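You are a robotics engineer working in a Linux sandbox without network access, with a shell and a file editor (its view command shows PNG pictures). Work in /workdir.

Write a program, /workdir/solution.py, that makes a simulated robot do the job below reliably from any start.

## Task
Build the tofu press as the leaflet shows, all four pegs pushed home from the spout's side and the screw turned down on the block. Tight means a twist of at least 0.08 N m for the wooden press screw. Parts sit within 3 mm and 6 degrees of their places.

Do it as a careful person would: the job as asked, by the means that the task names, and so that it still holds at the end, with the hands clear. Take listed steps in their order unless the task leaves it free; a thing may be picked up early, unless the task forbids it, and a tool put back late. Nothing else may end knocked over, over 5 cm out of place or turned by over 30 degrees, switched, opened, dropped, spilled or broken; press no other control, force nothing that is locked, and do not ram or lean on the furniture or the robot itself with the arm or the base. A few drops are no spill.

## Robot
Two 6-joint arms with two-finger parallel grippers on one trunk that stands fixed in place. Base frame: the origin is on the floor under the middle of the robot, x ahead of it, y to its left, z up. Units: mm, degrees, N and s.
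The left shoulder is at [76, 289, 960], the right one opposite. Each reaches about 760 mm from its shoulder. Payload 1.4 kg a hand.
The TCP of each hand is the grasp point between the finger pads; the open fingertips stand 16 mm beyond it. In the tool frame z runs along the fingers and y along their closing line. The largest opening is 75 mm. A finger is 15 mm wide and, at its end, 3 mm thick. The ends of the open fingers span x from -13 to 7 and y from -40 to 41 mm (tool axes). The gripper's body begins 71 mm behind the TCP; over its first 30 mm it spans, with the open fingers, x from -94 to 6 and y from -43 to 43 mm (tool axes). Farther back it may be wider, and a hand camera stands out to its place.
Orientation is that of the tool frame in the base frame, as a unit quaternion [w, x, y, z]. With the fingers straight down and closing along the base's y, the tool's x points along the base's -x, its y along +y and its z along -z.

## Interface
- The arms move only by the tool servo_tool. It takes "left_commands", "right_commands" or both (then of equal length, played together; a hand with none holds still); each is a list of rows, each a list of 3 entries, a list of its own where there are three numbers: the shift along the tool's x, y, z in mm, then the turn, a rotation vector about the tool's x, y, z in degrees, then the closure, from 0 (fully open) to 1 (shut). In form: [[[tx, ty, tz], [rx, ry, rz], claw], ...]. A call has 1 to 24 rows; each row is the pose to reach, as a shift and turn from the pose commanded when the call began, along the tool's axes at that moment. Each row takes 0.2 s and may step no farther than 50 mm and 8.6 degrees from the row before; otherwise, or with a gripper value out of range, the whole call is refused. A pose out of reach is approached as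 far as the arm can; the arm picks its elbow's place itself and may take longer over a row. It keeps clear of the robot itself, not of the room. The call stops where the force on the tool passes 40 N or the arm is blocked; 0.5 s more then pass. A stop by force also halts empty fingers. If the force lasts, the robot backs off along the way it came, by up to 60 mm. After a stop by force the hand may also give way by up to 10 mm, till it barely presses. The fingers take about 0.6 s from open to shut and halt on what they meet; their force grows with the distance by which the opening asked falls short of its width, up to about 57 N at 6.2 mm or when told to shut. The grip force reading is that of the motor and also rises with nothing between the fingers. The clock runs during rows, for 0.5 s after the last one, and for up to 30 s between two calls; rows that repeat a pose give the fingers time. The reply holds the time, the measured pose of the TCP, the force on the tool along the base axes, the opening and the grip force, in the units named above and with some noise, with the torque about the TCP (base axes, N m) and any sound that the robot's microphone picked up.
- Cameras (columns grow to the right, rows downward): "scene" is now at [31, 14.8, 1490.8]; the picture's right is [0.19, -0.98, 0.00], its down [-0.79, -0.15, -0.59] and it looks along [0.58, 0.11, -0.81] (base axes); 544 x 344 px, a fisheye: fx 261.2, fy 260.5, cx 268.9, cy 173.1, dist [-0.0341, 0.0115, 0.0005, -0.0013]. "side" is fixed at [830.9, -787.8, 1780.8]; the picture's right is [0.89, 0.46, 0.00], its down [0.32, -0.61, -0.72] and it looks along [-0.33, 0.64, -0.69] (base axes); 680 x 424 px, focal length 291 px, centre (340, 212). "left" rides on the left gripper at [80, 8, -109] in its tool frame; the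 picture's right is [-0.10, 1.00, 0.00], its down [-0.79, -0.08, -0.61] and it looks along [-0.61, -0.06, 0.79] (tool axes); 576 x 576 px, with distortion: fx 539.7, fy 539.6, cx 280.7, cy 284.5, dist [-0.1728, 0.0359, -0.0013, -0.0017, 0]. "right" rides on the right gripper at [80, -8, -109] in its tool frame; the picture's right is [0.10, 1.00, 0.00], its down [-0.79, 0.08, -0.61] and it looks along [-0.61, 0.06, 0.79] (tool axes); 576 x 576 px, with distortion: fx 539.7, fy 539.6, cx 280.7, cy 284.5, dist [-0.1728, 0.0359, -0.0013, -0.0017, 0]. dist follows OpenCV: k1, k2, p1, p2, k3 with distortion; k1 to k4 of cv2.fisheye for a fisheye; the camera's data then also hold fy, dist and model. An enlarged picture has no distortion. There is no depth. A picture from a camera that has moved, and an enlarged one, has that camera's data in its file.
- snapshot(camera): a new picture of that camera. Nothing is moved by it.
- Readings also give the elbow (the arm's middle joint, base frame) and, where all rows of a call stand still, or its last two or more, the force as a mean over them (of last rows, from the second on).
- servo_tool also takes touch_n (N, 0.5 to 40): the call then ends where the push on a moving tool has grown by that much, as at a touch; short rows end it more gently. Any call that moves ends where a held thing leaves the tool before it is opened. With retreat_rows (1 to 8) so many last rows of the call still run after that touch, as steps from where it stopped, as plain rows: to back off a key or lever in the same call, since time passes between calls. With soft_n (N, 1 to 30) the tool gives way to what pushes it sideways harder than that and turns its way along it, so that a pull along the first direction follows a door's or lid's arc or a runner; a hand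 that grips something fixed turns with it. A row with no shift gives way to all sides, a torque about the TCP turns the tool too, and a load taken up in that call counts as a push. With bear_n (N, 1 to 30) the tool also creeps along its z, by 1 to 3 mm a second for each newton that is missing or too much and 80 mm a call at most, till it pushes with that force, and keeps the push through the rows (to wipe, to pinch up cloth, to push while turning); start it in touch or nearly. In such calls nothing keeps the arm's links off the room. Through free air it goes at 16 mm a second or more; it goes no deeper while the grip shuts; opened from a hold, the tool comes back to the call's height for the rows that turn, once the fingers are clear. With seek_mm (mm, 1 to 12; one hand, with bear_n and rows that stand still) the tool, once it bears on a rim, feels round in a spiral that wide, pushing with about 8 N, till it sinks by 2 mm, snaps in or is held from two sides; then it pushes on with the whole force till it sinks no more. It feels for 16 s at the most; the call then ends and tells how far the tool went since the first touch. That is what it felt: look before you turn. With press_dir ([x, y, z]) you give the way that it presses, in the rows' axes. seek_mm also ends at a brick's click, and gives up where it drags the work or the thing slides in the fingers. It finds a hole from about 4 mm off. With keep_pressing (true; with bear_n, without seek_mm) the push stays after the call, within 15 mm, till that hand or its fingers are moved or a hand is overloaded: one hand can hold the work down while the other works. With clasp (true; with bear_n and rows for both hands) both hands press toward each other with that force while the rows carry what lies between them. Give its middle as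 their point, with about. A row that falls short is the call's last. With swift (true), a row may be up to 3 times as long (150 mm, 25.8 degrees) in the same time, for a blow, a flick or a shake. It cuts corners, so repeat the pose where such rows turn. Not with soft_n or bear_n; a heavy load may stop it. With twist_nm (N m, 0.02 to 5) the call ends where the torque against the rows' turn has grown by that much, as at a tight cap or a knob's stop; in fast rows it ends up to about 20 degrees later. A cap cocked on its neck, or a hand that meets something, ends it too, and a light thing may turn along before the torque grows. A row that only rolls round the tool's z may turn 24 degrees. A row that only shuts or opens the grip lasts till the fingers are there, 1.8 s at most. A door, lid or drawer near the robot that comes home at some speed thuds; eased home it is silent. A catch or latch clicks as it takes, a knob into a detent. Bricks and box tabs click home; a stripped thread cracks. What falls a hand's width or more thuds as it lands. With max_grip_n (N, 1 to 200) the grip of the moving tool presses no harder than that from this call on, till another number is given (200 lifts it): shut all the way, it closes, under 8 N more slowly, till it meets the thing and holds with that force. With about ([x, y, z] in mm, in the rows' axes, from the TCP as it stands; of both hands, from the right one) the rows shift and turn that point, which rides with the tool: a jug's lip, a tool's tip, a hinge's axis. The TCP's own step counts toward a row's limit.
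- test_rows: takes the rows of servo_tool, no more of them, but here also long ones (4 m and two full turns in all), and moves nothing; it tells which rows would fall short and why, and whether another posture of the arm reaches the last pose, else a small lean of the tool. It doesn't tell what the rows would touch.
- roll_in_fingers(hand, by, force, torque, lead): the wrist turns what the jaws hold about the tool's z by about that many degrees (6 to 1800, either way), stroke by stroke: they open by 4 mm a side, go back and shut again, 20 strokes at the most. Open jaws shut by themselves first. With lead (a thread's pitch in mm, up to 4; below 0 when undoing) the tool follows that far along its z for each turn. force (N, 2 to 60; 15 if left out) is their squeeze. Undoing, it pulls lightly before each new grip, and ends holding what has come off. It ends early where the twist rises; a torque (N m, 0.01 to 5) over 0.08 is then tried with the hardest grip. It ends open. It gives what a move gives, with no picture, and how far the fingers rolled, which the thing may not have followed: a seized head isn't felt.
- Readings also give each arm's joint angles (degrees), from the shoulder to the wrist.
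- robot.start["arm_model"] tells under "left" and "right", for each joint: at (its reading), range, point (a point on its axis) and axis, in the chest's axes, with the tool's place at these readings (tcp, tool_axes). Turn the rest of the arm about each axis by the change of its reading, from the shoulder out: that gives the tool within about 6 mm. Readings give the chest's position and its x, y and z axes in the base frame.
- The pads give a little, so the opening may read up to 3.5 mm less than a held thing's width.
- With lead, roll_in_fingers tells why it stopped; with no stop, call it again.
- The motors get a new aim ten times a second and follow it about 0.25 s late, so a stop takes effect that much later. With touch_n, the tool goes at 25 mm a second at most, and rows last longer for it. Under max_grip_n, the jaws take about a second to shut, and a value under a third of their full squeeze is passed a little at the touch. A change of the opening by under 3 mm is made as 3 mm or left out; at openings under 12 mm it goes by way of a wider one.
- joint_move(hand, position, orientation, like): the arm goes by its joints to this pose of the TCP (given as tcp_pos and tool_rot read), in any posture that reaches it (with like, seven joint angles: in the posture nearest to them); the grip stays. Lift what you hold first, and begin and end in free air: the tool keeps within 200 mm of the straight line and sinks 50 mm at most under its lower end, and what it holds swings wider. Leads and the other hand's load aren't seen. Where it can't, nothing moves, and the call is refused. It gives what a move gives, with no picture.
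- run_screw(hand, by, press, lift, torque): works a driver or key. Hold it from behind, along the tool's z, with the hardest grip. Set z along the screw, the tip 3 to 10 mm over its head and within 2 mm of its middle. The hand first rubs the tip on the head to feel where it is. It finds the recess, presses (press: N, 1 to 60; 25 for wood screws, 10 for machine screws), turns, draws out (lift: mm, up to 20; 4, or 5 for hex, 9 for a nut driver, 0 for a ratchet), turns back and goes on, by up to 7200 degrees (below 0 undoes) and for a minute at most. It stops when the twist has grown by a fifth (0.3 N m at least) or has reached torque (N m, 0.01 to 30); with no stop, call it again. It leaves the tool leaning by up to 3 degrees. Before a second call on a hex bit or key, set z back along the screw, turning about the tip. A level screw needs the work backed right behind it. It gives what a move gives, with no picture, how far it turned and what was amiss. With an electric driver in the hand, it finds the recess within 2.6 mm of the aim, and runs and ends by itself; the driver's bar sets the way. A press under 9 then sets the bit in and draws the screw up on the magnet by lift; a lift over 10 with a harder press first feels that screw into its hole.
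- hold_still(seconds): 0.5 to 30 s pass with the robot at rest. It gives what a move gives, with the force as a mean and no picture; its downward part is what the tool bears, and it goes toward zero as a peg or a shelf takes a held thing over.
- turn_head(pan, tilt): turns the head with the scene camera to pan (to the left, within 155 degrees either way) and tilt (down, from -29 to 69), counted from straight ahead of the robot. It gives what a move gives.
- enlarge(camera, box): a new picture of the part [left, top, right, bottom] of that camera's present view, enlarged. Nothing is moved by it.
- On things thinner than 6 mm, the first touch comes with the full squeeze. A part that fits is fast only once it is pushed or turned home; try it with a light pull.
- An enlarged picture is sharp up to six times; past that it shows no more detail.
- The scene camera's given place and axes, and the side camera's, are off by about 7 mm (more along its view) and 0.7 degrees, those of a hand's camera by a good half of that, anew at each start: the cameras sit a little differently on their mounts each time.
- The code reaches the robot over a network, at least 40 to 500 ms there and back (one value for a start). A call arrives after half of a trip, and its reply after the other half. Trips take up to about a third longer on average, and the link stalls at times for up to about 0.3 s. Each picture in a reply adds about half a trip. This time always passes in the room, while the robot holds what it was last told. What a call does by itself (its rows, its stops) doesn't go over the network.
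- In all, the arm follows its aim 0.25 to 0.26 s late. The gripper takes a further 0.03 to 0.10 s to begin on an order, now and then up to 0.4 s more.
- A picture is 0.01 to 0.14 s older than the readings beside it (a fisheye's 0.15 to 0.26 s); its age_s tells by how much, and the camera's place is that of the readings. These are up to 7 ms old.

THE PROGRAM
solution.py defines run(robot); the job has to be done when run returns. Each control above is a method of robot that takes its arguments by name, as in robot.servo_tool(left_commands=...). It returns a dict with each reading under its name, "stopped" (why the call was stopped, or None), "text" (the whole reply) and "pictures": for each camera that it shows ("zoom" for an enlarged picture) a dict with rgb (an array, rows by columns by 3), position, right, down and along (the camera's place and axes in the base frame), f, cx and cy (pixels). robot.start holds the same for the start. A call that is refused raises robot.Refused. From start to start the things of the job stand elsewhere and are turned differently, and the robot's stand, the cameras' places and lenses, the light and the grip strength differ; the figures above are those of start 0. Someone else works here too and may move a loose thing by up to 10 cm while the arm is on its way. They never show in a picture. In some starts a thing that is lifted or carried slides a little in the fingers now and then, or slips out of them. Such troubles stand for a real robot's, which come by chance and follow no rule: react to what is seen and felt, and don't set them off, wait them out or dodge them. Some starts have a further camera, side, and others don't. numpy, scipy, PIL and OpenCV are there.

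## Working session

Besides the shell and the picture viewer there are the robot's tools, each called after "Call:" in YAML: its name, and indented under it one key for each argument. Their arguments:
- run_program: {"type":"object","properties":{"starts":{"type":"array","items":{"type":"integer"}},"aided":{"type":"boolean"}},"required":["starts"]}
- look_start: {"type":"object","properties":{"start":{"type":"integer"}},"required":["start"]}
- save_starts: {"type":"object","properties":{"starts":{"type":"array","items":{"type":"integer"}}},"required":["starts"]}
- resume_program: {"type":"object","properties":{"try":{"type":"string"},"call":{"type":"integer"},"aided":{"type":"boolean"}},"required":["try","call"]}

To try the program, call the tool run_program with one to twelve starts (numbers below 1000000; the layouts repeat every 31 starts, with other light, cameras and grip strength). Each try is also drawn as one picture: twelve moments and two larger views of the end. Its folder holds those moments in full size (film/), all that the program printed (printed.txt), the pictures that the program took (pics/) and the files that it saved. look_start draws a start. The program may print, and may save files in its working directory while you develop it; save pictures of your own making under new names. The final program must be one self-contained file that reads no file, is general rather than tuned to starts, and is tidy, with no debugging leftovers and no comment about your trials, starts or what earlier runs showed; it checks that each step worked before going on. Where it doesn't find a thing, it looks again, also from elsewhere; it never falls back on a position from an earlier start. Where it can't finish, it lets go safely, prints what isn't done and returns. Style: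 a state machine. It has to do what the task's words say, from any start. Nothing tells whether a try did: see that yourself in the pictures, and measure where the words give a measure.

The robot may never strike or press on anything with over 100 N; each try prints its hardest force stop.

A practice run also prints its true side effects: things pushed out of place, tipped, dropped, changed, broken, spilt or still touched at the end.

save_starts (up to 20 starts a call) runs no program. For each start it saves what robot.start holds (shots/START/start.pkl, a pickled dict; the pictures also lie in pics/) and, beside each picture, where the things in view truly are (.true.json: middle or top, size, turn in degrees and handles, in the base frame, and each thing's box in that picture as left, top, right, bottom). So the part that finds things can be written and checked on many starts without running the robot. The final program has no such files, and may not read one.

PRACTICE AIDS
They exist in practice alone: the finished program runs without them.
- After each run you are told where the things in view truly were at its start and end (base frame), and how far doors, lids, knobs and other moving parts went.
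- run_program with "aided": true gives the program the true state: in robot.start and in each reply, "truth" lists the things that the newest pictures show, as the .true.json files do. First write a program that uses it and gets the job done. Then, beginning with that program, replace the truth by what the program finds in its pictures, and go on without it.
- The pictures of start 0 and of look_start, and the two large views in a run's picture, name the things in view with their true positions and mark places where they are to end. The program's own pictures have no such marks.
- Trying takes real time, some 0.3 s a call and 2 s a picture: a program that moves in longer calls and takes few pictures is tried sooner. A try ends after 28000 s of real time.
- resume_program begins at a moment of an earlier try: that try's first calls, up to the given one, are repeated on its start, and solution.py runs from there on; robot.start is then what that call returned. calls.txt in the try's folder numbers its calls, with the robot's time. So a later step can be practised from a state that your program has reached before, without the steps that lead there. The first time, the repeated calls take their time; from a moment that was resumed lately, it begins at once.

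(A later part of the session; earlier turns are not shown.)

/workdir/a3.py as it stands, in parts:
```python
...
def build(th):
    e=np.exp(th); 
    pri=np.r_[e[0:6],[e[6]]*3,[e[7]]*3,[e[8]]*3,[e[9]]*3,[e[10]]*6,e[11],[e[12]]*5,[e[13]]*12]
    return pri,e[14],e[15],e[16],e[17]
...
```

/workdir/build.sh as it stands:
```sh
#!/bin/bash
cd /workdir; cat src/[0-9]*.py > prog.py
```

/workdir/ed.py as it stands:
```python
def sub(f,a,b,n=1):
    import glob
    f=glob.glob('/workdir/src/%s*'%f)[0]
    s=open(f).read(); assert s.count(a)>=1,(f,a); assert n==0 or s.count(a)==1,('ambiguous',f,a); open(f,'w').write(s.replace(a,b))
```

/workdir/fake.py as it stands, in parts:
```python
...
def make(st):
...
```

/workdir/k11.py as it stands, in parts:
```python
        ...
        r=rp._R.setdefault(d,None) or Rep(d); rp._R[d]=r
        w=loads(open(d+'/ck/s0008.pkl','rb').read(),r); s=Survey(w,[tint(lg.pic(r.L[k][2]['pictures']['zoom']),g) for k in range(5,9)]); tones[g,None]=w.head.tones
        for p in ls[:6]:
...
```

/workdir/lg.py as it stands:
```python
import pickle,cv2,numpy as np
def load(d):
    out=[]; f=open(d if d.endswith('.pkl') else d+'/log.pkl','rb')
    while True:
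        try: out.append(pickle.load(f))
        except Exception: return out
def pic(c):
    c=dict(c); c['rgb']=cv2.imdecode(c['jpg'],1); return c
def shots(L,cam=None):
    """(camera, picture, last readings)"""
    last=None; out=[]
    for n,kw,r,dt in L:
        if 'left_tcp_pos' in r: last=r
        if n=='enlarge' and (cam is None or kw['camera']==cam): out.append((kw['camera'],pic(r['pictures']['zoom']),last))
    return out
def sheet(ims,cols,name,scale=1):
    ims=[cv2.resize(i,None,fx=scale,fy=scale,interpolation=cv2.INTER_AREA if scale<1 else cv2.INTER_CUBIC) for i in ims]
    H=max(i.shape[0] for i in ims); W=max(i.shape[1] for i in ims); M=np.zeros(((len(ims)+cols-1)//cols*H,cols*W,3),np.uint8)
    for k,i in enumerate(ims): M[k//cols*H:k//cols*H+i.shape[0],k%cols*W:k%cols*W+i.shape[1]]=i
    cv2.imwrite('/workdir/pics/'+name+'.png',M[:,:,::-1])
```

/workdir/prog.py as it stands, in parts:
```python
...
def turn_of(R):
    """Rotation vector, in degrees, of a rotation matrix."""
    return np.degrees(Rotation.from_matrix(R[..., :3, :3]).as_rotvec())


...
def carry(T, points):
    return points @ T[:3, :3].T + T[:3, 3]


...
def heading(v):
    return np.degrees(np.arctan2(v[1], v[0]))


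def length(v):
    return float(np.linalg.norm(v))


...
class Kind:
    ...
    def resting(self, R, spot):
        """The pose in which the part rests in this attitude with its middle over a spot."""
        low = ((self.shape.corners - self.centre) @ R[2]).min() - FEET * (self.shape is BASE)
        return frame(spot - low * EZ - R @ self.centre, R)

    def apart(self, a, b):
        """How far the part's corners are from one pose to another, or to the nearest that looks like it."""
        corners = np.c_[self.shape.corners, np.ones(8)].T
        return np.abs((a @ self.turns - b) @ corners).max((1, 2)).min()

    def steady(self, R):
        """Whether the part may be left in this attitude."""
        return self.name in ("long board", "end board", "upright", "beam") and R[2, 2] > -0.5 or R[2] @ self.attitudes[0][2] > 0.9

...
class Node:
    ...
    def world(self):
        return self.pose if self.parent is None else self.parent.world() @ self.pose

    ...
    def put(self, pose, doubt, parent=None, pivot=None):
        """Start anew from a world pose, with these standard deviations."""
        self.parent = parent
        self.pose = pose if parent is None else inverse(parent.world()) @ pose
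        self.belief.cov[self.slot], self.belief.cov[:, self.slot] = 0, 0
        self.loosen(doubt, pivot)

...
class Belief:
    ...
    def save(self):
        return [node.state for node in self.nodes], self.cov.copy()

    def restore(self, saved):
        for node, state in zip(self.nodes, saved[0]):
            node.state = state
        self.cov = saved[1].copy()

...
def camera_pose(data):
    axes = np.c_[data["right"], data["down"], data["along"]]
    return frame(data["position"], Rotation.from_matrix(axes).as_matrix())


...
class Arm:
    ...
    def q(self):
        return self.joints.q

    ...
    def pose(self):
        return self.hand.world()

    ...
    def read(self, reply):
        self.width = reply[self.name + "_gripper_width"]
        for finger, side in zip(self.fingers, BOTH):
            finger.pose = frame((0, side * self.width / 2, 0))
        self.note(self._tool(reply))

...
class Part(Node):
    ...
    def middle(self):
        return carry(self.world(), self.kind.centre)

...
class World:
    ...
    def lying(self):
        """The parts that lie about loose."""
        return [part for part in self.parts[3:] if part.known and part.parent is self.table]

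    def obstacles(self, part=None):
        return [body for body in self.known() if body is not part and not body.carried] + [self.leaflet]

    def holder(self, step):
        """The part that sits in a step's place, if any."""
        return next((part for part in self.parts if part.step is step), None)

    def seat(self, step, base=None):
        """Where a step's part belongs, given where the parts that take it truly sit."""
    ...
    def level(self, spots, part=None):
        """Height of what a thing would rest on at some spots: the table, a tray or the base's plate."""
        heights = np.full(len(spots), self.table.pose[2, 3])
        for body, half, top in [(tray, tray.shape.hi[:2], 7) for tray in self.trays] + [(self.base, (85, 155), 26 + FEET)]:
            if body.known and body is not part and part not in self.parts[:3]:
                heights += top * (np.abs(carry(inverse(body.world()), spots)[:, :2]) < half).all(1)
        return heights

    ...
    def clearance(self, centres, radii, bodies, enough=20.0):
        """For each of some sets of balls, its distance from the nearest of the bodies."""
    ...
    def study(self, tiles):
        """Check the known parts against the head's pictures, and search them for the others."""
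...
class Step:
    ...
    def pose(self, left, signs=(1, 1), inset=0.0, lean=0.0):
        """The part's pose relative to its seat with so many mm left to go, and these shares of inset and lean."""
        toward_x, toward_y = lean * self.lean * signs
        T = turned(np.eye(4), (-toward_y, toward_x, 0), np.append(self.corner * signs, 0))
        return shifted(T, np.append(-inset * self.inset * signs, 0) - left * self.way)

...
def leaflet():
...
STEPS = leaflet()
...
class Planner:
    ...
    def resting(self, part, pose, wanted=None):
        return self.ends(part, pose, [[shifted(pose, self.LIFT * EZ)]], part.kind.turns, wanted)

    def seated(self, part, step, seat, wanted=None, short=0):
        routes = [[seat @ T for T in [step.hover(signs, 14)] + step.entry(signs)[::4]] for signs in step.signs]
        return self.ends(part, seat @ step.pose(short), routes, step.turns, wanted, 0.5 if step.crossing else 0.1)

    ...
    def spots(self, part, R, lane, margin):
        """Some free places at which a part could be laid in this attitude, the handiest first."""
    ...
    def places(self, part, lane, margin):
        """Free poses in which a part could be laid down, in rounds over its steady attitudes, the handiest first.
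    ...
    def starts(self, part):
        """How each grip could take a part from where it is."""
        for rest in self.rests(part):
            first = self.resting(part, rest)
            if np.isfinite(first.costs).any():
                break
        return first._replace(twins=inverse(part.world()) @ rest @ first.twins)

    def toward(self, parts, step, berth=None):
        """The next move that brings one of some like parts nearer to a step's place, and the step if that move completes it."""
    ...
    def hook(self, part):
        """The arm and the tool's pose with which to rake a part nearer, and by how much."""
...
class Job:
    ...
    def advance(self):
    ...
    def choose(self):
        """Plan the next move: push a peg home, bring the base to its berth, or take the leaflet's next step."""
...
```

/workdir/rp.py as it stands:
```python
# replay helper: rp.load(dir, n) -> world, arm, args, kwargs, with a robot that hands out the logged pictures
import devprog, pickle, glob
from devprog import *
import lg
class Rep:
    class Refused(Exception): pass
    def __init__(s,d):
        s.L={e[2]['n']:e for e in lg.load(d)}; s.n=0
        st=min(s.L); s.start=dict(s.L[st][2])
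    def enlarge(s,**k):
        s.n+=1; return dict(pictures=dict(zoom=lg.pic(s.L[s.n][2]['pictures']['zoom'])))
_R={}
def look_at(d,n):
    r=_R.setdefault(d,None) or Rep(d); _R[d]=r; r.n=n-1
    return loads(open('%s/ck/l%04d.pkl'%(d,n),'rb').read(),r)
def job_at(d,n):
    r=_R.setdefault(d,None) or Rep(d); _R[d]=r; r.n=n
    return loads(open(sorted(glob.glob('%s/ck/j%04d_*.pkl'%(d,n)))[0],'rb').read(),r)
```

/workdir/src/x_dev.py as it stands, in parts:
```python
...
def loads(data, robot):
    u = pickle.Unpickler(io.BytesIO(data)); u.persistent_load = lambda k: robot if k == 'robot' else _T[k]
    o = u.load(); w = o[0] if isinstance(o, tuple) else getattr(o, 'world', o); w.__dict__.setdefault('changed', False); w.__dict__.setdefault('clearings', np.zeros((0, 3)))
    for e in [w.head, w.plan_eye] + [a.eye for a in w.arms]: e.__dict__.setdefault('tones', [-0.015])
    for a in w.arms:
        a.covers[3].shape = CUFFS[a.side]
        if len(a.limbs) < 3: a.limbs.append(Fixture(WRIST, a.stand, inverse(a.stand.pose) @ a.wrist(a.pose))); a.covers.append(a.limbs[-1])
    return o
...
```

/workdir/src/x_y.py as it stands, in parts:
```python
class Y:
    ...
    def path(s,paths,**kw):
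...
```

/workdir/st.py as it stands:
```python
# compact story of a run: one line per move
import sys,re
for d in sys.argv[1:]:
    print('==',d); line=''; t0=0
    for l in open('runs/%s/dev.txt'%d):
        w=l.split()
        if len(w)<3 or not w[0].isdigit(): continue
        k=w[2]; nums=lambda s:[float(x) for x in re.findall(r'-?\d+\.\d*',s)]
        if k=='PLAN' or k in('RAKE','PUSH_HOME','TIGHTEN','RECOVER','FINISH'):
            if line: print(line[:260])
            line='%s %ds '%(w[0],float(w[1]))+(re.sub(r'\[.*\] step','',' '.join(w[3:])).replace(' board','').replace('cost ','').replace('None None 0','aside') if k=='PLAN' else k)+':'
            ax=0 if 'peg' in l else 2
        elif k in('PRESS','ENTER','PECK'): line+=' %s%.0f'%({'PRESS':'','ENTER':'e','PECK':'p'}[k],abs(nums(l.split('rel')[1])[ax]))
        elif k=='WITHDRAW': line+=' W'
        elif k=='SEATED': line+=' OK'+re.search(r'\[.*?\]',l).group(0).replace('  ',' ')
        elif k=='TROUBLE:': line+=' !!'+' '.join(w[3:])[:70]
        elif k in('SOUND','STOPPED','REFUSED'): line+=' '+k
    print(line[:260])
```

```bash
cd /workdir; python - <<'E'
import pickle,numpy as np
S=pickle.load(open('smalls.pkl','rb')); v={}
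for (d,n),s in S.items():
    g=s.astype(np.float32)[40:-50,60:-60]; v[d[9:]]=(np.percentile(g[...,1],75),(g.max(2)>255).mean())
a=np.array(list(v.values())); print(np.percentile(a[:,0],[0,10,50,90,100]),np.percentile(a[:,1],[50,90,100]))
E
cat > k12.py <<'E'
from rp import *
import time
d='runs/024_start30'; r=Rep(d)
job=loads(open(d+'/ck/j0289_recover.pkl','rb').read(),r) if glob.glob(d+'/ck/j0289_recover.pkl') else loads(open(sorted(glob.glob(d+'/ck/j028*_recover.pkl'))[0],'rb').read(),r)
w=job.world; w.study([lg.pic(r.L[k][2]['pictures']['zoom']) for k in range(290,294)])
print([p.name for p in w.parts if not p.known])
t=time.time(); s=job.choose(); m=job.move
print('  ',s, (m.arm.name,m.part.name,round(m.cost,1),m.end[:3,3].round(),job.step is not None) if isinstance(m,Move) else m and (m[0].name,m[1].middle.round(),m[3].round()),'%.1fs'%(time.time()-t))
E
python k12.py; sed -n 1,80p fake.py; ls worlds; cat mkw.py
```

```text
[139.    147.175 170.375 199.675 214.125] [0.         0.01007973 0.0180216 ]
[]
   fetch ('right', 'upright', np.float64(5.1), array([ 501., -577.,  750.]), False) 5.1s
# kinematic stand-in: the belief is the truth; checks the logic and the planner
import sys,time,pickle
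from prog import *
import prog
np.set_printoptions(precision=1,suppress=True,linewidth=170)
class Fake:
    class Refused(Exception): pass
    def __init__(s,start):
        s.start=start; s.r=dict(start); s.t=0; s.T={}; s.worst=(99,'')
        for n in ('left','right'):
            w,x,y,z=start[n+'_tool_rot']; s.T[n]=frame(start[n+'_tcp_pos'],Rotation.from_quat([x,y,z,w]).as_matrix())
    def servo_tool(s,**kw):
        for a in s.job.world.arms:
            n=a.name; rows=kw.get(n+'_commands')
            if not rows: continue
            assert len(rows)<=24
            P=[np.eye(4)]+[frame(r[0],turn(r[1])) for r in rows]
            for A,B in zip(P,P[1:]):
                d,r=gap(A,B); assert length(d)<50 and length(r)<8.6,(d,r)
            s.t+=0.2*len(rows)+0.8
            s.T[n]=s.T[n]@P[-1]; c=rows[-1][2]
            s.r[n+'_gripper_width']=75*(1-c) if c<1 or s.job.state in('push_home','wind') else s.job.move.width-1
            s.r[n+'_tcp_pos']=s.T[n][:3,3]; x,y,z,w=Rotation.from_matrix(s.T[n][:3,:3]).as_quat(); s.r[n+'_tool_rot']=[w,x,y,z]
        return dict(s.r,stopped=None,text='')
def make(st):
    start,saved,known,edge,top,leaf=pickle.load(open('worlds/%d.pkl'%st,'rb'))
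    for c in start['pictures'].values(): c['rgb']=np.zeros((344,544,3),np.uint8)
    f=Fake(start); job=Job(f); f.job=job; w=job.world
    w.belief.restore(saved); w.edge,w.top=edge,top; w.leaflet=Fixture(leaflet_room(np.mean([t.pose[0,3] for t in w.trays])+178-w.base.pose[0,3]),w.table,leaf)
    w.base.pose[2,3]=3
    for p,k in zip(w.parts,known): p.known=k
    for a in w.arms: a.read(start); a.friction[:]=0; a.FRICTION=a.FRICTION*0; a.STIFFNESS=a.STIFFNESS*1e3
    return job
def look(s,*a,**k):
    s.robot.looks=getattr(s.robot,'looks',0)+1
    return {p:0.9 for p in s.parts}
World.look=look; World.survey=World.aim_head=lambda s:None
_way=Planner.way
def way(s,arm,goal,opening):
    c=_way(s,arm,goal,opening); balls=hand_balls(arm.width if arm.held else opening)
    if arm.held: balls=np.vstack([balls,np.c_[carry(arm.held.pose,arm.held.kind.balls[:,:3]),arm.held.kind.balls[:,3]]])
    fr=s.free(arm,arm.forward(np.array(arm.spaced(c[0],c[1:],8,3))),balls,s.world.obstacles(arm.held),24)
    if fr.min()<4: print('      way close',s.world.robot.job.state,arm.held and arm.held.name,fr.min().round(1),fr.argmin(),len(fr),len(c))
    return c
Planner.way=way
def describe(job):
    m=job.move
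    if job.state=='rake': return 'RAKE %s %s at %s pull %s'%(m[0].name,m[1].name,m[1].middle,m[3])
    T=m.part.world()@m.start@m.grip; E=(job.world.seat(job.step)@m.end if job.step else m.end)@m.grip
    return '%-10s %-5s cost %4.1f w%2d from %s z%s room %2d to %s z%s room %2d %s'%(m.part.name,m.arm.name,m.cost,m.width,T[:3,3].round(),T[:3,2],m.arm.solve(T)[1],E[:3,3].round(),E[:3,2],m.arm.solve(E)[1],'short %d'%m.short if job.step in STEPS else 'ASIDE' if job.step is None else 'HOLDER')
if __name__=='__main__':
  for st in map(int,sys.argv[1:]):
    job=make(st); print('=== start',st); t0=time.time(); job.MOST_TROUBLES=2
    while job.state:
        if job.state=='inspect' and was=='tighten': job.tight=True
        was=job.state; t=time.time(); job.advance()
        if was=='tighten' and job.strokes==2: print('stroke',job.move.arm.name,job.move.width,job.move.end,(job.move.part.world()@job.move.start@job.move.grip)[:3,2],'%.1fs'%(time.time()-t))
        if was=='choose' and job.state in('fetch','rake'): print('%4.1fs'%(time.time()-t),describe(job))
    print('cpu %.0f sim %.0f looks %d'%(time.time()-t0,job.world.robot.t,job.world.robot.looks))
1.pkl
10.pkl
11.pkl
13.pkl
15.pkl
16.pkl
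3.pkl
4.pkl
6.pkl
7.pkl
8.pkl
9.pkl
# worlds for the offline planner test, from the logged head pictures
from dbg import *
import sys
class R: pass
for st in (1,3,4,6,7,8,9,10,11,13,15,16):
    L=load('runs/005_start%d'%st); r=R(); r.start=dict(L[0][2]); w=World(r)
    tiles=[c for _,c,_ in shots(L,'scene')[:4]]
    w.head.put(camera_pose(tiles[0]),[7,7,9,.7,.7,.7]); w.study(tiles)
    r.start['pictures']={k:{a:b for a,b in c.items() if a!='jpg'} for k,c in r.start['pictures'].items()}
    pickle.dump((r.start,w.belief.save(),[p.known for p in w.parts],w.edge,w.top,w.leaflet.pose),open('worlds/%d.pkl'%st,'wb'))
    print(st,sum(p.known for p in w.parts),w.edge,w.table.pose[2,3])
```

```bash
cd /workdir; cat > mkw2.py <<'E'
from rp import *
import sys,os,glob
runs={}
for d in sorted(glob.glob('runs/0*')):
    if os.path.exists(d+'/ck/s0008.pkl') and glob.glob(d+'/ck/j0008_*.pkl'): runs[int(d.split('start')[1])%31]=d
if sys.argv[1]=='0': print('missing',[k for k in range(31) if k not in runs])
for st in sorted(runs)[int(sys.argv[1])::2]:
    d=runs[st]; r=Rep(d)
    start=dict(r.start); start['pictures']={k:lg.pic(c) for k,c in start['pictures'].items()}; r.start=start
    w=World(r); tiles=[lg.pic(r.L[k][2]['pictures']['zoom']) for k in range(5,9)]
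    w.head.put(camera_pose(tiles[0]),[7,7,9,.7,.7,.7]); w.study(tiles)
    old=loads(open(glob.glob(d+'/ck/j0008_*.pkl')[0],'rb').read(),r).world
    worst=max((min(p.kind.apart(p.world(),q.world()) for q in old.parts if q.kind is p.kind),p.name) for p in w.parts if p.name!='block')
    start['pictures']={k:{a:b for a,b in c.items() if a not in('jpg','rgb')} for k,c in start['pictures'].items()}
    pickle.dump((start,w.belief.save(),[p.known for p in w.parts],w.edge,w.top,w.leaflet.pose),open('worlds/%d.pkl'%st,'wb'))
    print(st,d[5:],sum(p.known for p in w.parts),w.edge,old.edge,'base',w.base.pose[:2,3],'worst %.1f %s'%worst,flush=True)
E
export OMP_NUM_THREADS=1; python mkw2.py 0 > o1.txt 2>&1 & python mkw2.py 1 > o2.txt 2>&1; wait; cat o1.txt o2.txt | sort -n
```

```text
0 024_start124 18 [  0.  344.7] [  0.  346.9] base [609.  -76.4] worst 4.7 left tray
missing []
1 024_start125 18 [ -0.  277.9] [ -0. 278.] base [542.9 -27.4] worst 0.6 peg
2 024_start126 18 [  0.  272.5] [  0.  272.5] base [500.8 -90.1] worst 1.0 upright
3 024_start127 18 [ -0.  331.7] [  0.  334.7] base [578.7   1.8] worst 11.2 long board
4 024_start128 18 [  0.  334.8] [  0.  329.2] base [606.   1.] worst 9.7 upright
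5 024_start129 18 [  0.  291.4] [ -0.  291.2] base [562.6 -83.9] worst 4.0 left tray
6 024_start130 18 [  0.  234.5] [  0. 236.] base [ 480.7 -146.2] worst 2.3 screw
7 024_start131 18 [  0.  278.5] [  0.  278.6] base [537.1  20.7] worst 3.6 beam
8 024_start132 18 [  0.  314.2] [  0.  315.3] base [565.7  61.4] worst 1.3 peg
9 024_start133 18 [ -0.  322.3] [ -0.  320.8] base [563.5 -37.6] worst 2.3 left tray
10 024_start134 18 [ -0.  274.4] [ -0.  271.8] base [503.4 -30.1] worst 3.6 beam
11 020_start73 18 [  0.  286.2] [  0.  285.8] base [548.1 -77.3] worst 1.5 right tray
12 020_start74 18 [  0.  282.8] [  0.  285.1] base [517.7  14.4] worst 3.3 upright
13 017_start44 18 [ -0.  333.6] [ -0.  333.9] base [584.3 -48.4] worst 2.5 left tray
14 020_start76 18 [ -0.  280.1] [ -0.  279.1] base [543.4 -37.6] worst 3.8 right tray
15 017_start46 18 [  0.  341.9] [  0.  341.8] base [593.  -10.9] worst 1.9 beam
16 020_start78 18 [  0.  284.3] [  0.  284.8] base [547.3 -42.2] worst 7.1 left tray
17 023_start110 18 [ -0.  336.1] [ -0.  336.3] base [580.3 -32.6] worst 0.4 long board
18 020_start80 18 [  0.  289.8] [  0.  289.6] base [ 526.1 -147.4] worst 1.6 screw
19 017_start50 18 [  0.  294.8] [ -0.  292.7] base [532.3 -30.9] worst 4.2 left tray
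20 023_start20 18 [  0. 283.] [  0.  284.1] base [527.4   8.6] worst 2.7 screw
21 023_start21 18 [ -0.  318.5] [ -0. 316.] base [553.5 -21. ] worst 7.0 left tray
22 023_start22 18 [  0.  229.6] [  0.  229.5] base [474.5 -93.6] worst 0.6 left tray
23 023_start23 18 [ -0.  282.8] [ -0.  282.9] base [541.8 -84.8] worst 0.1 long board
24 023_start24 18 [  0.  333.8] [  0.  336.7] base [589.7 -48.3] worst 7.9 upright
25 023_start25 18 [ -0.  237.5] [ -0.  237.5] base [480.9 -88.8] worst 0.5 right tray
26 023_start26 18 [  0.  252.6] [  0. 252.] base [508.3 -43. ] worst 7.8 beam
27 023_start27 18 [  0. 338.] [  0.  337.9] base [578.3 -34.5] worst 0.6 screw
28 023_start28 18 [  0.  286.8] [  0.  289.6] base [531.3 -52.9] worst 3.6 right tray
29 023_start29 18 [  0. 343.] [  0.  342.8] base [615.3   7.4] worst 0.6 left tray
30 024_start30 18 [  0.  323.8] [  0.  324.3] base [569.7 -83.3] worst 1.7 right tray
```

```bash
cd /workdir; cat > k13.py <<'E'
from rp import *
import glob
for st,d in ((3,'024_start127'),(4,'024_start128'),(24,'023_start24'),(26,'023_start26'),(21,'023_start21'),(16,'020_start78')):
    d='runs/'+d; start,saved,known,edge,top,leaf=pickle.load(open('worlds/%d.pkl'%st,'rb'))
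    old=loads(open(glob.glob(d+'/ck/j0008_*.pkl')[0],'rb').read(),None).world
    late=loads(open(sorted(glob.glob(d+'/ck/j*_choose.pkl'))[0],'rb').read(),None).world
    A=[p.world() for p in old.parts]; z0=old.table.pose[2,3]; old.belief.restore(saved)
    def err(Ts): return np.array([min(p.kind.apart(T,q.world()) for q in late.parts if q.kind is p.kind) for p,T in zip(old.parts,Ts) if p.name not in('block','peg')]).round()
    print(st,'z old %.1f new %.1f late %.1f'%(z0,old.table.pose[2,3],late.table.pose[2,3]),err(A),err([p.world() for p in old.parts]))
E
python k13.py
cat > ft.sh <<'E'
#!/bin/bash
./build.sh; export OMP_NUM_THREADS=1; timeout -s INT 1100 python -u fake.py ${1:-$(seq 0 2 30)} > o1.txt 2>&1 & timeout -s INT 1100 python -u fake.py ${2:-$(seq 1 2 29)} >o2.txt 2>&1; wait
cat o1.txt o2.txt | awk '/cost +[0-6]\./ && !/(peg|board).*ASIDE/ {next} /RAKE right upright|Not done: screw not tight|^stroke|^cpu/ {next} {print}' | cut -c1-150
E
./ft.sh
```

```text
3 z old 743.7 new 740.9 late 740.5 [4. 3. 3. 3. 3. 3. 3. 3. 3. 3. 3. 3. 3.] [10.  8.  6.  9.  8.  5.  4.  6. 10. 10. 10. 10.  7.]
4 z old 743.4 new 745.0 late 740.4 [3. 3. 3. 3. 3. 3. 3. 3. 3. 3. 3. 3. 3.] [6. 8. 6. 9. 7. 8. 9. 8. 5. 5. 5. 5. 5.]
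24 z old 741.6 new 741.2 late 740.9 [1. 1. 1. 1. 1. 1. 1. 1. 1. 1. 1. 1. 2.] [1. 8. 5. 9. 5. 8. 9. 8. 2. 2. 2. 2. 3.]
26 z old 749.2 new 748.4 late 740.8 [9. 9. 9. 8. 8. 8. 8. 8. 8. 8. 8. 8. 8.] [8. 8. 8. 8. 8. 8. 8. 8. 8. 8. 8. 8. 8.]
21 z old 728.2 new 734.4 late 738.5 [11. 11. 10. 10. 10. 10. 10. 10. 10. 10. 10. 10. 11.] [5. 5. 5. 4. 4. 4. 4. 4. 4. 4. 4. 4. 5.]
16 z old 744.2 new 745.4 late 742.4 [2. 2. 2. 2. 2. 2. 2. 2. 2. 2. 2. 2. 2.] [8. 7. 7. 6. 4. 6. 6. 6. 7. 8. 7. 7. 6.]
=== start 0
11.5s peg        left  cost 10.0 w16 from [400. 345. 778.] z[ 0.8  0.  -0.6] room 19 to [ 420. -191.  808.] z[ 0.8 -0.  -0.6] room 16 short 0
=== start 2
 2.8s upright    right cost  7.5 w34 from [ 579. -354.  764.] z[-0.  -0.2 -1. ] room 12 to [ 372. -627.  757.] z[-0.1 -0.1 -1. ] room 26 ASIDE
=== start 4
 1.3s peg        left  cost  7.7 w16 from [387. 429. 771.] z[ 0.6 -0.  -0.8] room 32 to [ 418. -102.  801.] z[ 0.6 -0.  -0.8] room 57 short 12
=== start 6
 2.9s grate      right cost  7.1 w14 from [ 302. -231.  754.] z[-0.  0. -1.] room 25 to [ 346. -662.  754.] z[-0. -0. -1.] room 33 ASIDE
 4.8s peg        right cost  7.5 w16 from [303. 136. 764.] z[-0.   0.3 -1. ] room 26 to [ 288. -653.  757.] z[-0. -0. -1.] room 38 ASIDE
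 2.7s peg        left  cost  6.4 w16 from [303. 184. 764.] z[-0.  0. -1.] room 27 to [380. 332. 757.] z[ 0. -0. -1.] room 54 ASIDE
 2.2s peg        left  cost  6.1 w16 from [303. 228. 764.] z[-0. -0. -1.] room 27 to [356. 392. 757.] z[ 0. -0. -1.] room 56 ASIDE
=== start 8
 1.2s peg        left  cost  7.5 w16 from [369. 485. 765.] z[ 0.6 -0.  -0.8] room 36 to [419. -67. 795.] z[ 0.6 -0.  -0.8] room 59 short 12
=== start 10
 4.1s peg        left  cost 11.5 w16 from [337. 377. 774.] z[-0. -0. -1.] room 55 to [320. 536. 767.] z[ 0. -0. -1.] room 50 ASIDE
 0.8s peg        left  cost  8.8 w16 from [310. 536. 764.] z[ 0.7 -0.  -0.7] room 34 to [ 424. -181.  800.] z[ 0.8  0.  -0.6] room 19 short 0
=== start 12
 3.1s peg        left  cost  9.7 w16 from [352. 293. 773.] z[-0. -0. -1.] room 55 to [320. 524. 766.] z[ 0. -0. -1.] room 51 ASIDE
 0.8s peg        left  cost  7.2 w16 from [312. 524. 764.] z[ 0.6 -0.  -0.8] room 38 to [ 418. -109.  800.] z[ 0.6 -0.  -0.8] room 57 short 12
=== start 14
 3.8s peg        left  cost 11.1 w16 from [335. 261. 774.] z[-0.  0. -1.] room 54 to [333. 496. 767.] z[-0. -0. -1.] room 53 ASIDE
 0.9s peg        left  cost  8.4 w16 from [324. 500. 763.] z[ 0.7 -0.2 -0.7] room 39 to [ 420. -177.  799.] z[ 0.8 -0.  -0.6] room 29 short 0
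=== start 16
 3.6s peg        left  cost 11.4 w16 from [353. 237. 774.] z[-0.  0. -1.] room 54 to [332. 500. 767.] z[ 0. -0. -1.] room 51 ASIDE
 0.7s peg        left  cost  8.7 w16 from [322. 500. 764.] z[ 0.7 -0.  -0.7] room 28 to [ 422. -182.  800.] z[ 0.8 -0.  -0.6] room 22 short 0
=== start 18
choose: the upright is out of reach
=== start 20
 4.5s peg        left  cost  9.7 w16 from [351. 295. 775.] z[-0. -0. -1.] room 55 to [320. 500. 768.] z[ 0. -0. -1.] room 53 ASIDE
 1.0s peg        left  cost  7.1 w16 from [312. 500. 766.] z[ 0.6 -0.  -0.8] room 33 to [ 425. -107.  802.] z[ 0.6  0.  -0.8] room 56 short 12
=== start 22
 8.0s peg        right cost 10.8 w16 from [282. 194. 761.] z[ 0.   0.3 -1. ] room  8 to [ 301. -608.  755.] z[ 0. -0. -1.] room 36 ASIDE
 4.2s peg        left  cost  6.4 w16 from [287. 330. 762.] z[-0.2  0.  -1. ] room 32 to [382. 428. 755.] z[-0.2 -0.  -1. ] room 37 ASIDE
 3.8s peg        left  cost  5.5 w16 from [285. 241. 762.] z[-0.2  0.  -1. ] room 30 to [370. 464. 755.] z[-0.2 -0.  -1. ] room 38 ASIDE
=== start 24
 1.2s peg        left  cost  7.8 w16 from [389. 357. 767.] z[ 0.6 -0.1 -0.8] room 26 to [ 415. -170.  798.] z[ 0.6 -0.  -0.8] room 21 short 12
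      way close fit peg 3.0 37 38 3
=== start 26
 4.4s peg        left  cost 11.5 w16 from [321. 241. 778.] z[-0. -0. -1.] room 45 to [308. 536. 770.] z[ 0. -0. -1.] room 50 ASIDE
 0.8s peg        left  cost  8.8 w16 from [298. 536. 767.] z[ 0.7 -0.  -0.7] room 33 to [ 424. -179.  803.] z[ 0.8  0.  -0.6] room 20 short 0
=== start 28
 4.2s peg        left  cost 11.2 w16 from [354. 243. 772.] z[-0. -0. -1.] room 54 to [332. 524. 765.] z[ 0. -0. -1.] room 50 ASIDE
 0.9s peg        left  cost  8.5 w16 from [322. 524. 762.] z[ 0.7 -0.  -0.7] room 33 to [ 423. -178.  798.] z[ 0.8  0.  -0.6] room 23 short 0
=== start 30
10.3s peg        right cost 10.8 w16 from [368. 223. 762.] z[ 0.2  0.2 -1. ] room  7 to [ 408. -633.  755.] z[ 0.1  0.1 -1. ] room 30 ASIDE
=== start 1
 5.1s peg        left  cost 12.2 w16 from [332. 388. 772.] z[-0. -0. -1.] room 55 to [332. 512. 765.] z[ 0. -0. -1.] room 51 ASIDE
11.6s peg        left  cost  9.6 w16 from [333. 512. 765.] z[-0.1  0.  -1. ] room 45 to [428. 143. 764.] z[ 0.  -0.3 -1. ] room 49 ASIDE
=== start 3
 1.1s peg        left  cost  8.0 w16 from [390. 418. 767.] z[ 0.6 -0.  -0.8] room 31 to [ 420. -137.  797.] z[ 0.6 -0.  -0.8] room 43 short 12
=== start 5
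 2.8s end board  left  cost  2.9 w12 from [456. 277. 789.] z[ 0.   0.2 -1. ] room 40 to [416. 392. 782.] z[-0.2  0.  -1. ] room 28 ASIDE
=== start 7
 8.4s screw      left  cost  8.5 w57 from [370. 193. 800.] z[-0.3 -0.1 -0.9] room 26 to [300. 596. 749.] z[ 0.9  0.  -0.3] room 25 ASIDE
 3.2s peg        left  cost  9.6 w16 from [346. 438. 765.] z[-0. -0. -1.] room 54 to [344. 500. 758.] z[ 0. -0. -1.] room 51 ASIDE
 0.9s peg        left  cost  7.1 w16 from [336. 500. 756.] z[ 0.6 -0.  -0.8] room 37 to [422. -99. 792.] z[ 0.6 -0.  -0.8] room 57 short 12
=== start 9
 7.6s peg        left  cost 12.2 w16 from [370. 384. 762.] z[ 0. -0. -1.] room 54 to [356. 536. 755.] z[ 0. -0. -1.] room 47 ASIDE
11.7s peg        left  cost  9.5 w16 from [346. 536. 751.] z[ 0.7 -0.  -0.7] room 38 to [ 428. -179.  787.] z[ 0.8  0.  -0.6] room 15 short 12
=== start 11
 2.0s screw      left  cost  8.4 w57 from [273. 143. 761.] z[-0.  0. -1.] room  8 to [403. 445. 760.] z[-0. -0. -1.] room 27 ASIDE
=== start 13
 9.9s peg        left  cost  9.1 w16 from [388. 376. 771.] z[ 0.8  0.  -0.6] room 18 to [ 422. -173.  801.] z[ 0.8 -0.  -0.6] room 30 short 0
=== start 15
 1.1s peg        left  cost  7.9 w16 from [406. 279. 760.] z[ 0.6 -0.  -0.8] room 28 to [ 421. -140.  791.] z[ 0.6 -0.  -0.8] room 40 short 12
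=== start 17
12.0s peg        left  cost  9.7 w16 from [374. 386. 767.] z[ 0.8  0.  -0.6] room 16 to [ 424. -168.  798.] z[ 0.8  0.  -0.6] room 31 short 0
=== start 19
 6.6s peg        left  cost 11.1 w16 from [350. 259. 767.] z[-0.  0. -1.] room 56 to [349. 532. 760.] z[ 0. -0. -1.] room 46 ASIDE
 1.3s peg        left  cost  8.4 w16 from [342. 526. 756.] z[ 0.5  0.5 -0.7] room 27 to [ 419. -175.  792.] z[ 0.8 -0.  -0.6] room 32 short 0
=== start 21
 4.2s peg        left  cost 10.6 w16 from [370. 398. 763.] z[ 0.  0. -1.] room 53 to [357. 568. 756.] z[-0. -0. -1.] room 46 ASIDE
 1.1s peg        left  cost  8.1 w16 from [350. 571. 755.] z[ 0.5 -0.2 -0.8] room 18 to [ 432. -178.  789.] z[ 0.7 -0.3 -0.7] room  6 short 12
 2.8s screw      left  cost  7.7 w57 from [514. 209. 762.] z[-0. -0. -1.] room 24 to [384. 490. 754.] z[-0. -0. -1.] room 51 ASIDE
=== start 23
=== start 25
 6.3s peg        right cost  9.4 w16 from [305. 200. 764.] z[-0.   0.3 -1. ] room  9 to [ 273. -564.  757.] z[ 0. -0. -1.] room 53 ASIDE
 3.0s peg        left  cost  6.4 w16 from [304. 292. 764.] z[-0. -0. -1.] room 28 to [380. 404. 757.] z[ 0. -0. -1.] room 52 ASIDE
 2.3s screw      left  cost  7.4 w57 from [528. 481. 755.] z[ 0.   0.2 -1. ] room 31 to [401. 448. 755.] z[-0.   0.2 -1. ] room 43 ASIDE
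=== start 27
10.8s peg        left  cost  9.1 w16 from [397. 243. 766.] z[ 0.8 -0.  -0.6] room 19 to [ 421. -179.  796.] z[ 0.8 -0.  -0.6] room 25 short 0
=== start 29
 1.3s peg        left  cost  7.3 w16 from [401. 434. 770.] z[ 0.6  0.  -0.8] room 35 to [ 425. -103.  800.] z[ 0.6  0.  -0.8] room 56 short 12
```

```bash
cd /workdir; awk '/=== start 18/,/=== start 20/' o1.txt | cut -c1-150; python st.py 020_start80 | head -30; python - <<'E'
import json
t=json.load(open('/workdir/shots/3/pics/000_scene.true.json')); print(str(t)[:600])
E
```

```text
=== start 18
 3.3s screw      right cost  6.3 w57 from [ 354. -295.  755.] z[ 0.  0. -1.] room 39 to [ 323. -660.  755.] z[-0.  0. -1.] room 39 ASIDE
 0.0s base       left  cost  1.9 w49 from [525. -22. 784.] z[ 0.6  0.  -0.8] room 58 to [460. -12. 784.] z[ 0.6  0.  -0.8] room 61 ASIDE
 0.1s long board left  cost  1.0 w12 from [563. 210. 794.] z[ 0.  -0.8 -0.6] room 29 to [ 507. -102.  808.] z[ 0.  -0.8 -0.6] room 37 short 0
 0.0s long board left  cost  1.3 w17 from [616. 263. 797.] z[ 0.5  0.  -0.9] room 53 to [414. -52. 811.] z[ 0.5  0.  -0.9] room 54 short 0
 0.2s end board  right cost  3.4 w12 from [453. 212. 792.] z[-0.   0.8 -0.6] room 10 to [ 458. -208.  814.] z[ 0.8  0.  -0.6] room 36 short 0
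 0.1s end board  left  cost  0.2 w12 from [508. 218. 788.] z[ 0.  -0.5 -0.9] room 35 to [461. -66. 810.] z[ 0.5  0.  -0.9] room 44 short 0
 0.1s grate      right cost  3.6 w14 from [ 365. -429.  761.] z[-0.  0. -1.] room 56 to [ 462. -151.  783.] z[-0.  0. -1.] room 37 short 0
 0.2s lid        right cost  0.1 w20 from [ 468. -443.  778.] z[-0.  0. -1.] room 37 to [ 462. -137.  816.] z[-0.  0. -1.] room 31 short 0
 0.4s block      left  cost  1.3 w45 from [484.  96. 764.] z[-0.2 -0.6 -0.8] room 23 to [ 459. -131.  852.] z[ 0.2 -0.6 -0.8] room 48 short 0
choose: the upright is out of reach
 0.1s RAKE right upright at [ 612.9 -445.6  752.1] pull [-116.     0.3    0. ]
 0.1s upright    right cost  3.4 w34 from [ 505. -453.  763.] z[ 0.   0.2 -1. ] room 23 to [449. -12. 843.] z[ 1.   0.  -0.2] room 25 short 0
 0.9s peg        right cost  4.7 w16 from [347. 138. 763.] z[ 0.3  0.  -0.9] room 33 to [ 430. -272.  790.] z[ 0.3  0.7 -0.7] room 41 short 12
 0.8s peg        left  cost  4.4 w16 from [342. 269. 763.] z[ 0.3  0.  -0.9] room 31 to [425.  -4. 790.] z[ 0.4 -0.7 -0.7] room 58 short 12
 0.0s beam       right cost  2.4 w42 from [ 474. -576.  764.] z[ 0.3 -0.  -0.9] room 53 to [ 462. -141.  887.] z[-0.   0.3 -0.9] room 28 short 0
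 0.5s peg        left  cost  4.0 w16 from [345. 181. 763.] z[ 0.3  0.  -0.9] room 35 to [ 429. -254.  901.] z[ 0.4 -0.7 -0.7] room 20 short 12
 0.3s peg        left  cost  2.4 w16 from [344. 225. 763.] z[ 0.3  0.  -0.9] room 33 to [425. -13. 904.] z[ 0.3  0.  -0.9] room 28 short 0
 0.1s screw      right cost  3.5 w57 from [ 317. -662.  752.] z[ 0.6  0.2 -0.8] room 32 to [ 455. -132.  930.] z[ 0.6 -0.5 -0.6] room 40 short 0
stroke right 17 150 [ 0.3 -0.4 -0.9] 0.5s
cpu 49 sim 809 looks 173
=== start 20
== 020_start80
22 53s screw right 6.4 w57  aside: !!TEST DROP screw [ 353.9 -273.8 792. ] !!test drop
37 78s RECOVER:
46 85s screw right 6.5 w57  aside:
62 118s base left 1.9 w49  aside:
77 148s long left 1.0 w12  0 (-1, -1) 0: e9 6 0 OK[-0.  0.1 0.4]
106 191s long left 1.3 w17  1 (-1, -1) 0: e1 0 OK[-0.3 0.6 0.3]
130 225s end right 1.9 w12  2 (1, -1) 0: e54 42 26 26 28 28 28 28 28 28 28 28 28 28 28 29 W e55 45 28 27 28 29 28 29 28 29 28 29 28 29 27 29 W e55 44 28 27 28 28 28 28 28 28 28 28 28 28 28 28 W e55 45 28 28 28 28 28 28 28 28 28 28 29 28 28 29 W !!the end board
256 433s RECOVER:
265 451s RECOVER:
274 457s long right 1.3 w17  0 (-1, -1) 0: e1 1 OK[ 0.3 -0.4 0.4]
300 498s long right 0.3 w12  1 (-1, -1) 0: e5 0 OK[ 0.1 -0.  0.8]
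324 532s end right 0.2 w12  2 (1, -1) 0: e53 42 24 4 1 OK[0.3 0.3 0.8]
353 574s end left 0.2 w12  3 (1, 1) 0: e56 47 30 32 30 25 12 0 2 OK[-0.3 -0.1 0.9]
387 623s grate right 3.7 w14  4 (-1, -1) 0: e52 43 25 7 1 OK[-1.3 -0.3 -0.1]
418 677s RECOVER:
427 685s lid right 0.1 w20  5 (-1, -1) 0: e34 23 3 1 OK[-0.4 -0.7 -1. ]
451 731s block left 1.3 w45  6 (1, 1) 0: e9 8 9 8 W e10 9 9 8 W e10 9 9 8 W e10 9 9 8 W !!the block does not go in
526 850s RECOVER:
535 869s RECOVER:
544 878s block left 1.3 w45  6 (1, 1) 0: e7 1 OK[-1.3 -1.8 -0.4]
566 914s upright right 6.3 w34  aside:
587 960s upright right 3.2 w34  7 (1, -1) 0: e35 27 10 2 OK[ 1. -0.  0.3]
613 996s RAKE:
624 1017s upright right 6.4 w34  8 (1, -1) 0: e37 29 14 1 1 OK[ 0.8 -0.  0.5]
654 1059s peg right 5.7 w16  9 (1, 1) 12: e45 36 34 21 13 OK[-12.9  0.1 -1.1]
683 1103s PUSH_HOME:
694 1128s peg left 4.8 w16  10 (1, 1) 12: e43 32 11 OK[-11.  0.4 -0.9]
720 1164s PUSH_HOME:
730 1179s beam right 2.4 w42  11 (-1, 1) 0: e42 33 13 1 OK[-0.5 -0.5 -0.1]
{'time_s': 0.0, 'things': [{'name': 'tofu press base', 'centre': [570.0, 10.0, 771.0], 'size': [310.0, 193.0, 62.0], 'yaw': -90.0, 'tilt': 0, 'foot_top_z': [740.0, 802.0], 'box': [191, 226, 264, 277]}, {'name': 'long side board', 'centre': [670.0, 325.0, 781.0], 'size': [190.0, 12.0, 68.0], 'yaw': -90.0, 'tilt': 0, 'foot_top_z': [747.0, 815.0], 'box': [154, 221, 181, 235]}, {'name': 'long side board', 'centre': [615.0, 325.0, 781.0], 'size': [190.0, 12.0, 68.0], 'yaw': -90.0, 'tilt': 0, 'foot_top_z': [747.0, 815.0]}, {'name': 'short end board', 'centre': [560.0, 370.0, 777.0], 'size': [140.0, 
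```

```bash
cd /workdir; cat > k14.py <<'E'
from fake import *
job=make(18); w=job.world; P=job.planner
while not (job.state=='choose' and w.holder(STEPS[6])): job.advance()
print('base',w.base.world()[:3,3],'table',w.table.pose[2,3])
ups=sorted((p for p in w.lying() if p.name=='upright'),key=lambda p:p.middle[0])
for p in w.lying(): print(p.name,p.middle)
up=ups[0]; first=P.starts(up); print([np.isfinite(first.costs[k]).sum() for k in (0,1)], P.hook(up))
for d in (0,1,2):
    P.daring=d; f=P.starts(up); print(d,[np.isfinite(f.costs[k]).sum() for k in (0,1)],P.toward(ups,STEPS[7])[0] is not None)
P.daring=0
s=STEPS[7]; on=P.seated(up,s,w.seat(s)).costs; print('onward',np.isfinite(on).sum(1))
lane=P.lane()
for margin in (15,7):
    n=0
    for poses in P.places(up,lane,margin):
        for pose in poses:
            there=P.resting(up,pose); n+=1
            a=np.isfinite(there.costs+first.costs).sum(); b=np.isfinite(there.costs+on).sum(1)
            if a and b.any(): print(margin,carry(pose,up.kind.centre).round(),pose[:3,2].round(1),pose[2,:3].round(),a,b)
    print(n)
E
python k14.py | tail -40
```

```text
base [ 461.8 -137.3  738.1] table 735.0566361715553
beam [ 477.7 -575.9  753.1]
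upright [ 612.9 -445.6  752.1]
upright [ 550.9 -445.4  752.1]
screw [ 344.  -652.   744.1]
peg [372.7 226.2 750.7]
peg [374.2 182.3 750.7]
peg [376.1 138.5 750.6]
peg [371.  270.  750.7]
[np.int64(0), np.int64(30)] None
0 [np.int64(0), np.int64(30)] False
1 [np.int64(0), np.int64(38)] True
2 [np.int64(0), np.int64(64)] True
onward [94 60]
264
7 [ 404. -688.  745.] [-0.8 -0.6 -0. ] [ 1.  0. -0.] 14 [0 2]
7 [ 380. -688.  745.] [-0.8 -0.6 -0. ] [ 1.  0. -0.] 28 [0 4]
340
```

```bash
cd /workdir; python - <<'E'
from ed import sub
sub('60','''        attitudes = attitudes[::len(attitudes) // 24 + 1]
''','''        present = max(attitudes, key=lambda R: (R @ part.kind.turns[:, :3, :3] * part.world()[:3, :3]).sum((1, 2)).max())
        attitudes = [present] + [R for R in attitudes[::len(attitudes) // 24 + 1] if R is not present]
''')
E
./build.sh; python k14.py | tail -12
cat > k15.py <<'E'
from rp import *
import glob,json
runs={}
for d in sorted(glob.glob('runs/0*')):
    if glob.glob(d+'/ck/j0008_*.pkl') and glob.glob(d+'/ck/s0008.pkl'): runs[int(d.split('start')[1])%31]=d
N={'tofu press base':'base','long side board':'long board','cross beam':'beam','press upright':'upright','press lid':'lid'}
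E=[]
for st in range(20):
    d=runs[st]; start,saved,known,edge,top,leaf=pickle.load(open('worlds/%d.pkl'%st,'rb'))
    T=[t for t in json.load(open('shots/%d/pics/000_side.true.json'%st if glob.glob('shots/%d/pics/000_side.true.json'%st) else 'shots/%d/pics/000_scene.true.json'%st))['things'] if t['name'] in N and t['name']!='tofu press base']
    old=loads(open(glob.glob(d+'/ck/j0008_*.pkl')[0],'rb').read(),None).world
    def err():
        e=[min((p.middle-t['centre'] for p in old.parts if p.name==N[t['name']]),key=length) for t in T]; return np.mean(e,0), np.abs(e-np.mean(e,0)).max()
    a=err(); old.belief.restore(saved); b=err(); E.append((length(a[0]),a[1],length(b[0]),b[1]))
print(np.array(E).T.round(1)); print(np.mean(E,0))
E
python k15.py
```

```text
screw [ 356.  -676.   744.1]
peg [372.7 226.2 750.7]
peg [374.2 182.3 750.7]
peg [376.1 138.5 750.6]
peg [371.  270.  750.7]
[np.int64(0), np.int64(30)] None
0 [np.int64(0), np.int64(30)] True
1 [np.int64(0), np.int64(38)] True
2 [np.int64(0), np.int64(64)] True
onward [94 60]
276
354
[[25.2 13.9 16.7  5.6 11.4  9.1  8.3 11.3 22.1 18.3 10.8 12.3  3.7  7.   5.2 21.7  4.6 11.   9.6  9.6]
 [ 4.5  1.6 12.4  7.6  7.4  1.1  3.5  1.7  5.4  8.   8.4  8.5  1.7  3.4  0.7  7.5  1.6  3.5  3.7  1. ]
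 [20.8 13.6 16.2  9.2 13.1 10.   7.9 12.7 22.7 17.3  9.8 13.2  4.3  6.5  6.8 20.4  9.5 10.9  9.6 11. ]
 [ 8.5  1.7 11.7  1.   2.1  2.   2.9  2.5  5.   7.3  5.   7.6  2.3  2.3  2.1  8.4  3.8  3.7  3.8  2. ]]
[11.9  4.7 12.3  4.3]
```

```bash
cd /workdir; cat >> k14.py <<'E'
R=max([R for R in up.kind.attitudes if up.kind.steady(R)],key=lambda R:(R@up.kind.turns[:,:3,:3]*up.world()[:3,:3]).sum((1,2)).max())
print(R,up.world()[:3,:3],w.trays[1].world()[:3,3],heading(w.trays[1].world()[:3,0]))
for margin in (15,7):
  for spot in P.spots(up,R,lane,margin):
    pose=up.kind.resting(R,spot); there=P.resting(up,pose); print(margin,spot,np.isfinite(there.costs+first.costs).sum(),np.isfinite(there.costs+on).sum(1))
m=P.toward(ups,STEPS[7])[0]; print(m and (m.cost,m.end))
E
python k14.py | tail -46
```

```text
upright [ 612.9 -445.6  752.1]
upright [ 550.9 -445.4  752.1]
screw [ 356.  -676.   744.1]
peg [372.7 226.2 750.7]
peg [374.2 182.3 750.7]
peg [376.1 138.5 750.6]
peg [371.  270.  750.7]
[np.int64(0), np.int64(30)] None
0 [np.int64(0), np.int64(30)] True
1 [np.int64(0), np.int64(38)] True
2 [np.int64(0), np.int64(64)] True
onward [94 60]
276
354
[[ 0. -1.  0.]
 [-0. -0. -1.]
 [ 1.  0. -0.]] [[ 0. -1.  0.]
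 [-0. -0. -1.]
 [ 1.  0. -0.]] [ 478.4 -481.2  735.1] -0.15891618640714394
15 [ 596.  -256.   735.1] 0 [0 0]
15 [ 596.  -244.   735.1] 0 [0 0]
15 [ 596.  -172.   735.1] 0 [0 0]
15 [ 596.  -160.   735.1] 0 [0 0]
15 [ 596.  -196.   735.1] 0 [0 0]
15 [ 596.  -184.   735.1] 0 [0 0]
15 [ 596.  -100.   735.1] 0 [0 0]
15 [ 596.  -220.   735.1] 0 [0 0]
15 [ 596.  -148.   735.1] 0 [0 0]
15 [ 596.  -112.   735.1] 0 [0 0]
15 [ 596.  -136.   735.1] 0 [0 0]
15 [596.  -88.  735.1] 0 [0 0]
7 [ 596.  -244.   735.1] 0 [0 0]
7 [ 596.  -220.   735.1] 0 [0 0]
7 [404.  404.  735.1] 0 [8 0]
7 [ 596.  -256.   735.1] 0 [0 0]
7 [416.  404.  735.1] 0 [8 0]
7 [ 596.  -136.   735.1] 0 [0 0]
7 [440.  404.  735.1] 0 [8 0]
7 [ 596.  -196.   735.1] 0 [0 0]
7 [488.  404.  735.1] 0 [8 0]
7 [596.  -88.  735.1] 0 [0 0]
7 [464.  404.  735.1] 0 [8 0]
7 [512.  404.  735.1] 0 [8 0]
7 [536.  404.  735.1] 0 [8 0]
7 [632.  404.  735.1] 0 [0 0]
None
```

```bash
cd /workdir; cat >> k14.py <<'E'
print('---')
for b in w.trays+[p for p in w.lying() if p.name=='beam']: print(b.name,b.world()[:3,3],turn_of(b.world()).round(2))
for y in (-436,-448,-460,-472):
  for x in (400,440,480):
    pts=np.array([(x+a,y+b,742.1+2.5) for a in (-17,0,17) for b in (-86,0,86)])
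    print(x,y,[(b.name,round(float(w.clearance(pts[None],np.zeros(1),[b],9)[0]),1)) for b in w.obstacles(up) if b is not w.leaflet and w.clearance(pts[None],np.zeros(1),[b],9)[0]<4],w.level(pts).round())
E
python k14.py | sed -n '/^---/,$p'
```

```text
---
left tray [484.5 174.8 735.1] [0.  0.  2.1]
right tray [ 478.4 -481.2  735.1] [-0.1 -0.  -0.2]
beam [ 477.7 -575.9  742.1] [-0.1  0.1 89.7]
400 -436 [('right tray', 2.0)] [742. 742. 735. 742. 742. 735. 742. 742. 735.]
440 -436 [('right tray', 2.0)] [742. 742. 735. 742. 742. 735. 742. 742. 735.]
480 -436 [('right tray', 2.0)] [742. 742. 735. 742. 742. 735. 742. 742. 735.]
400 -448 [('right tray', 2.0)] [742. 742. 742. 742. 742. 742. 742. 742. 742.]
440 -448 [('right tray', 2.0)] [742. 742. 742. 742. 742. 742. 742. 742. 742.]
480 -448 [('right tray', 2.0)] [742. 742. 742. 742. 742. 742. 742. 742. 742.]
400 -460 [('right tray', 2.0)] [742. 742. 742. 742. 742. 742. 742. 742. 742.]
440 -460 [('right tray', 2.0)] [742. 742. 742. 742. 742. 742. 742. 742. 742.]
480 -460 [('right tray', 2.0)] [742. 742. 742. 742. 742. 742. 742. 742. 742.]
400 -472 [('right tray', 2.0), ('beam', -2.0)] [742. 742. 742. 742. 742. 742. 742. 742. 742.]
440 -472 [('right tray', 2.0), ('beam', -2.0)] [742. 742. 742. 742. 742. 742. 742. 742. 742.]
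480 -472 [('right tray', 2.0), ('beam', -2.0)] [742. 742. 742. 742. 742. 742. 742. 742. 742.]
```

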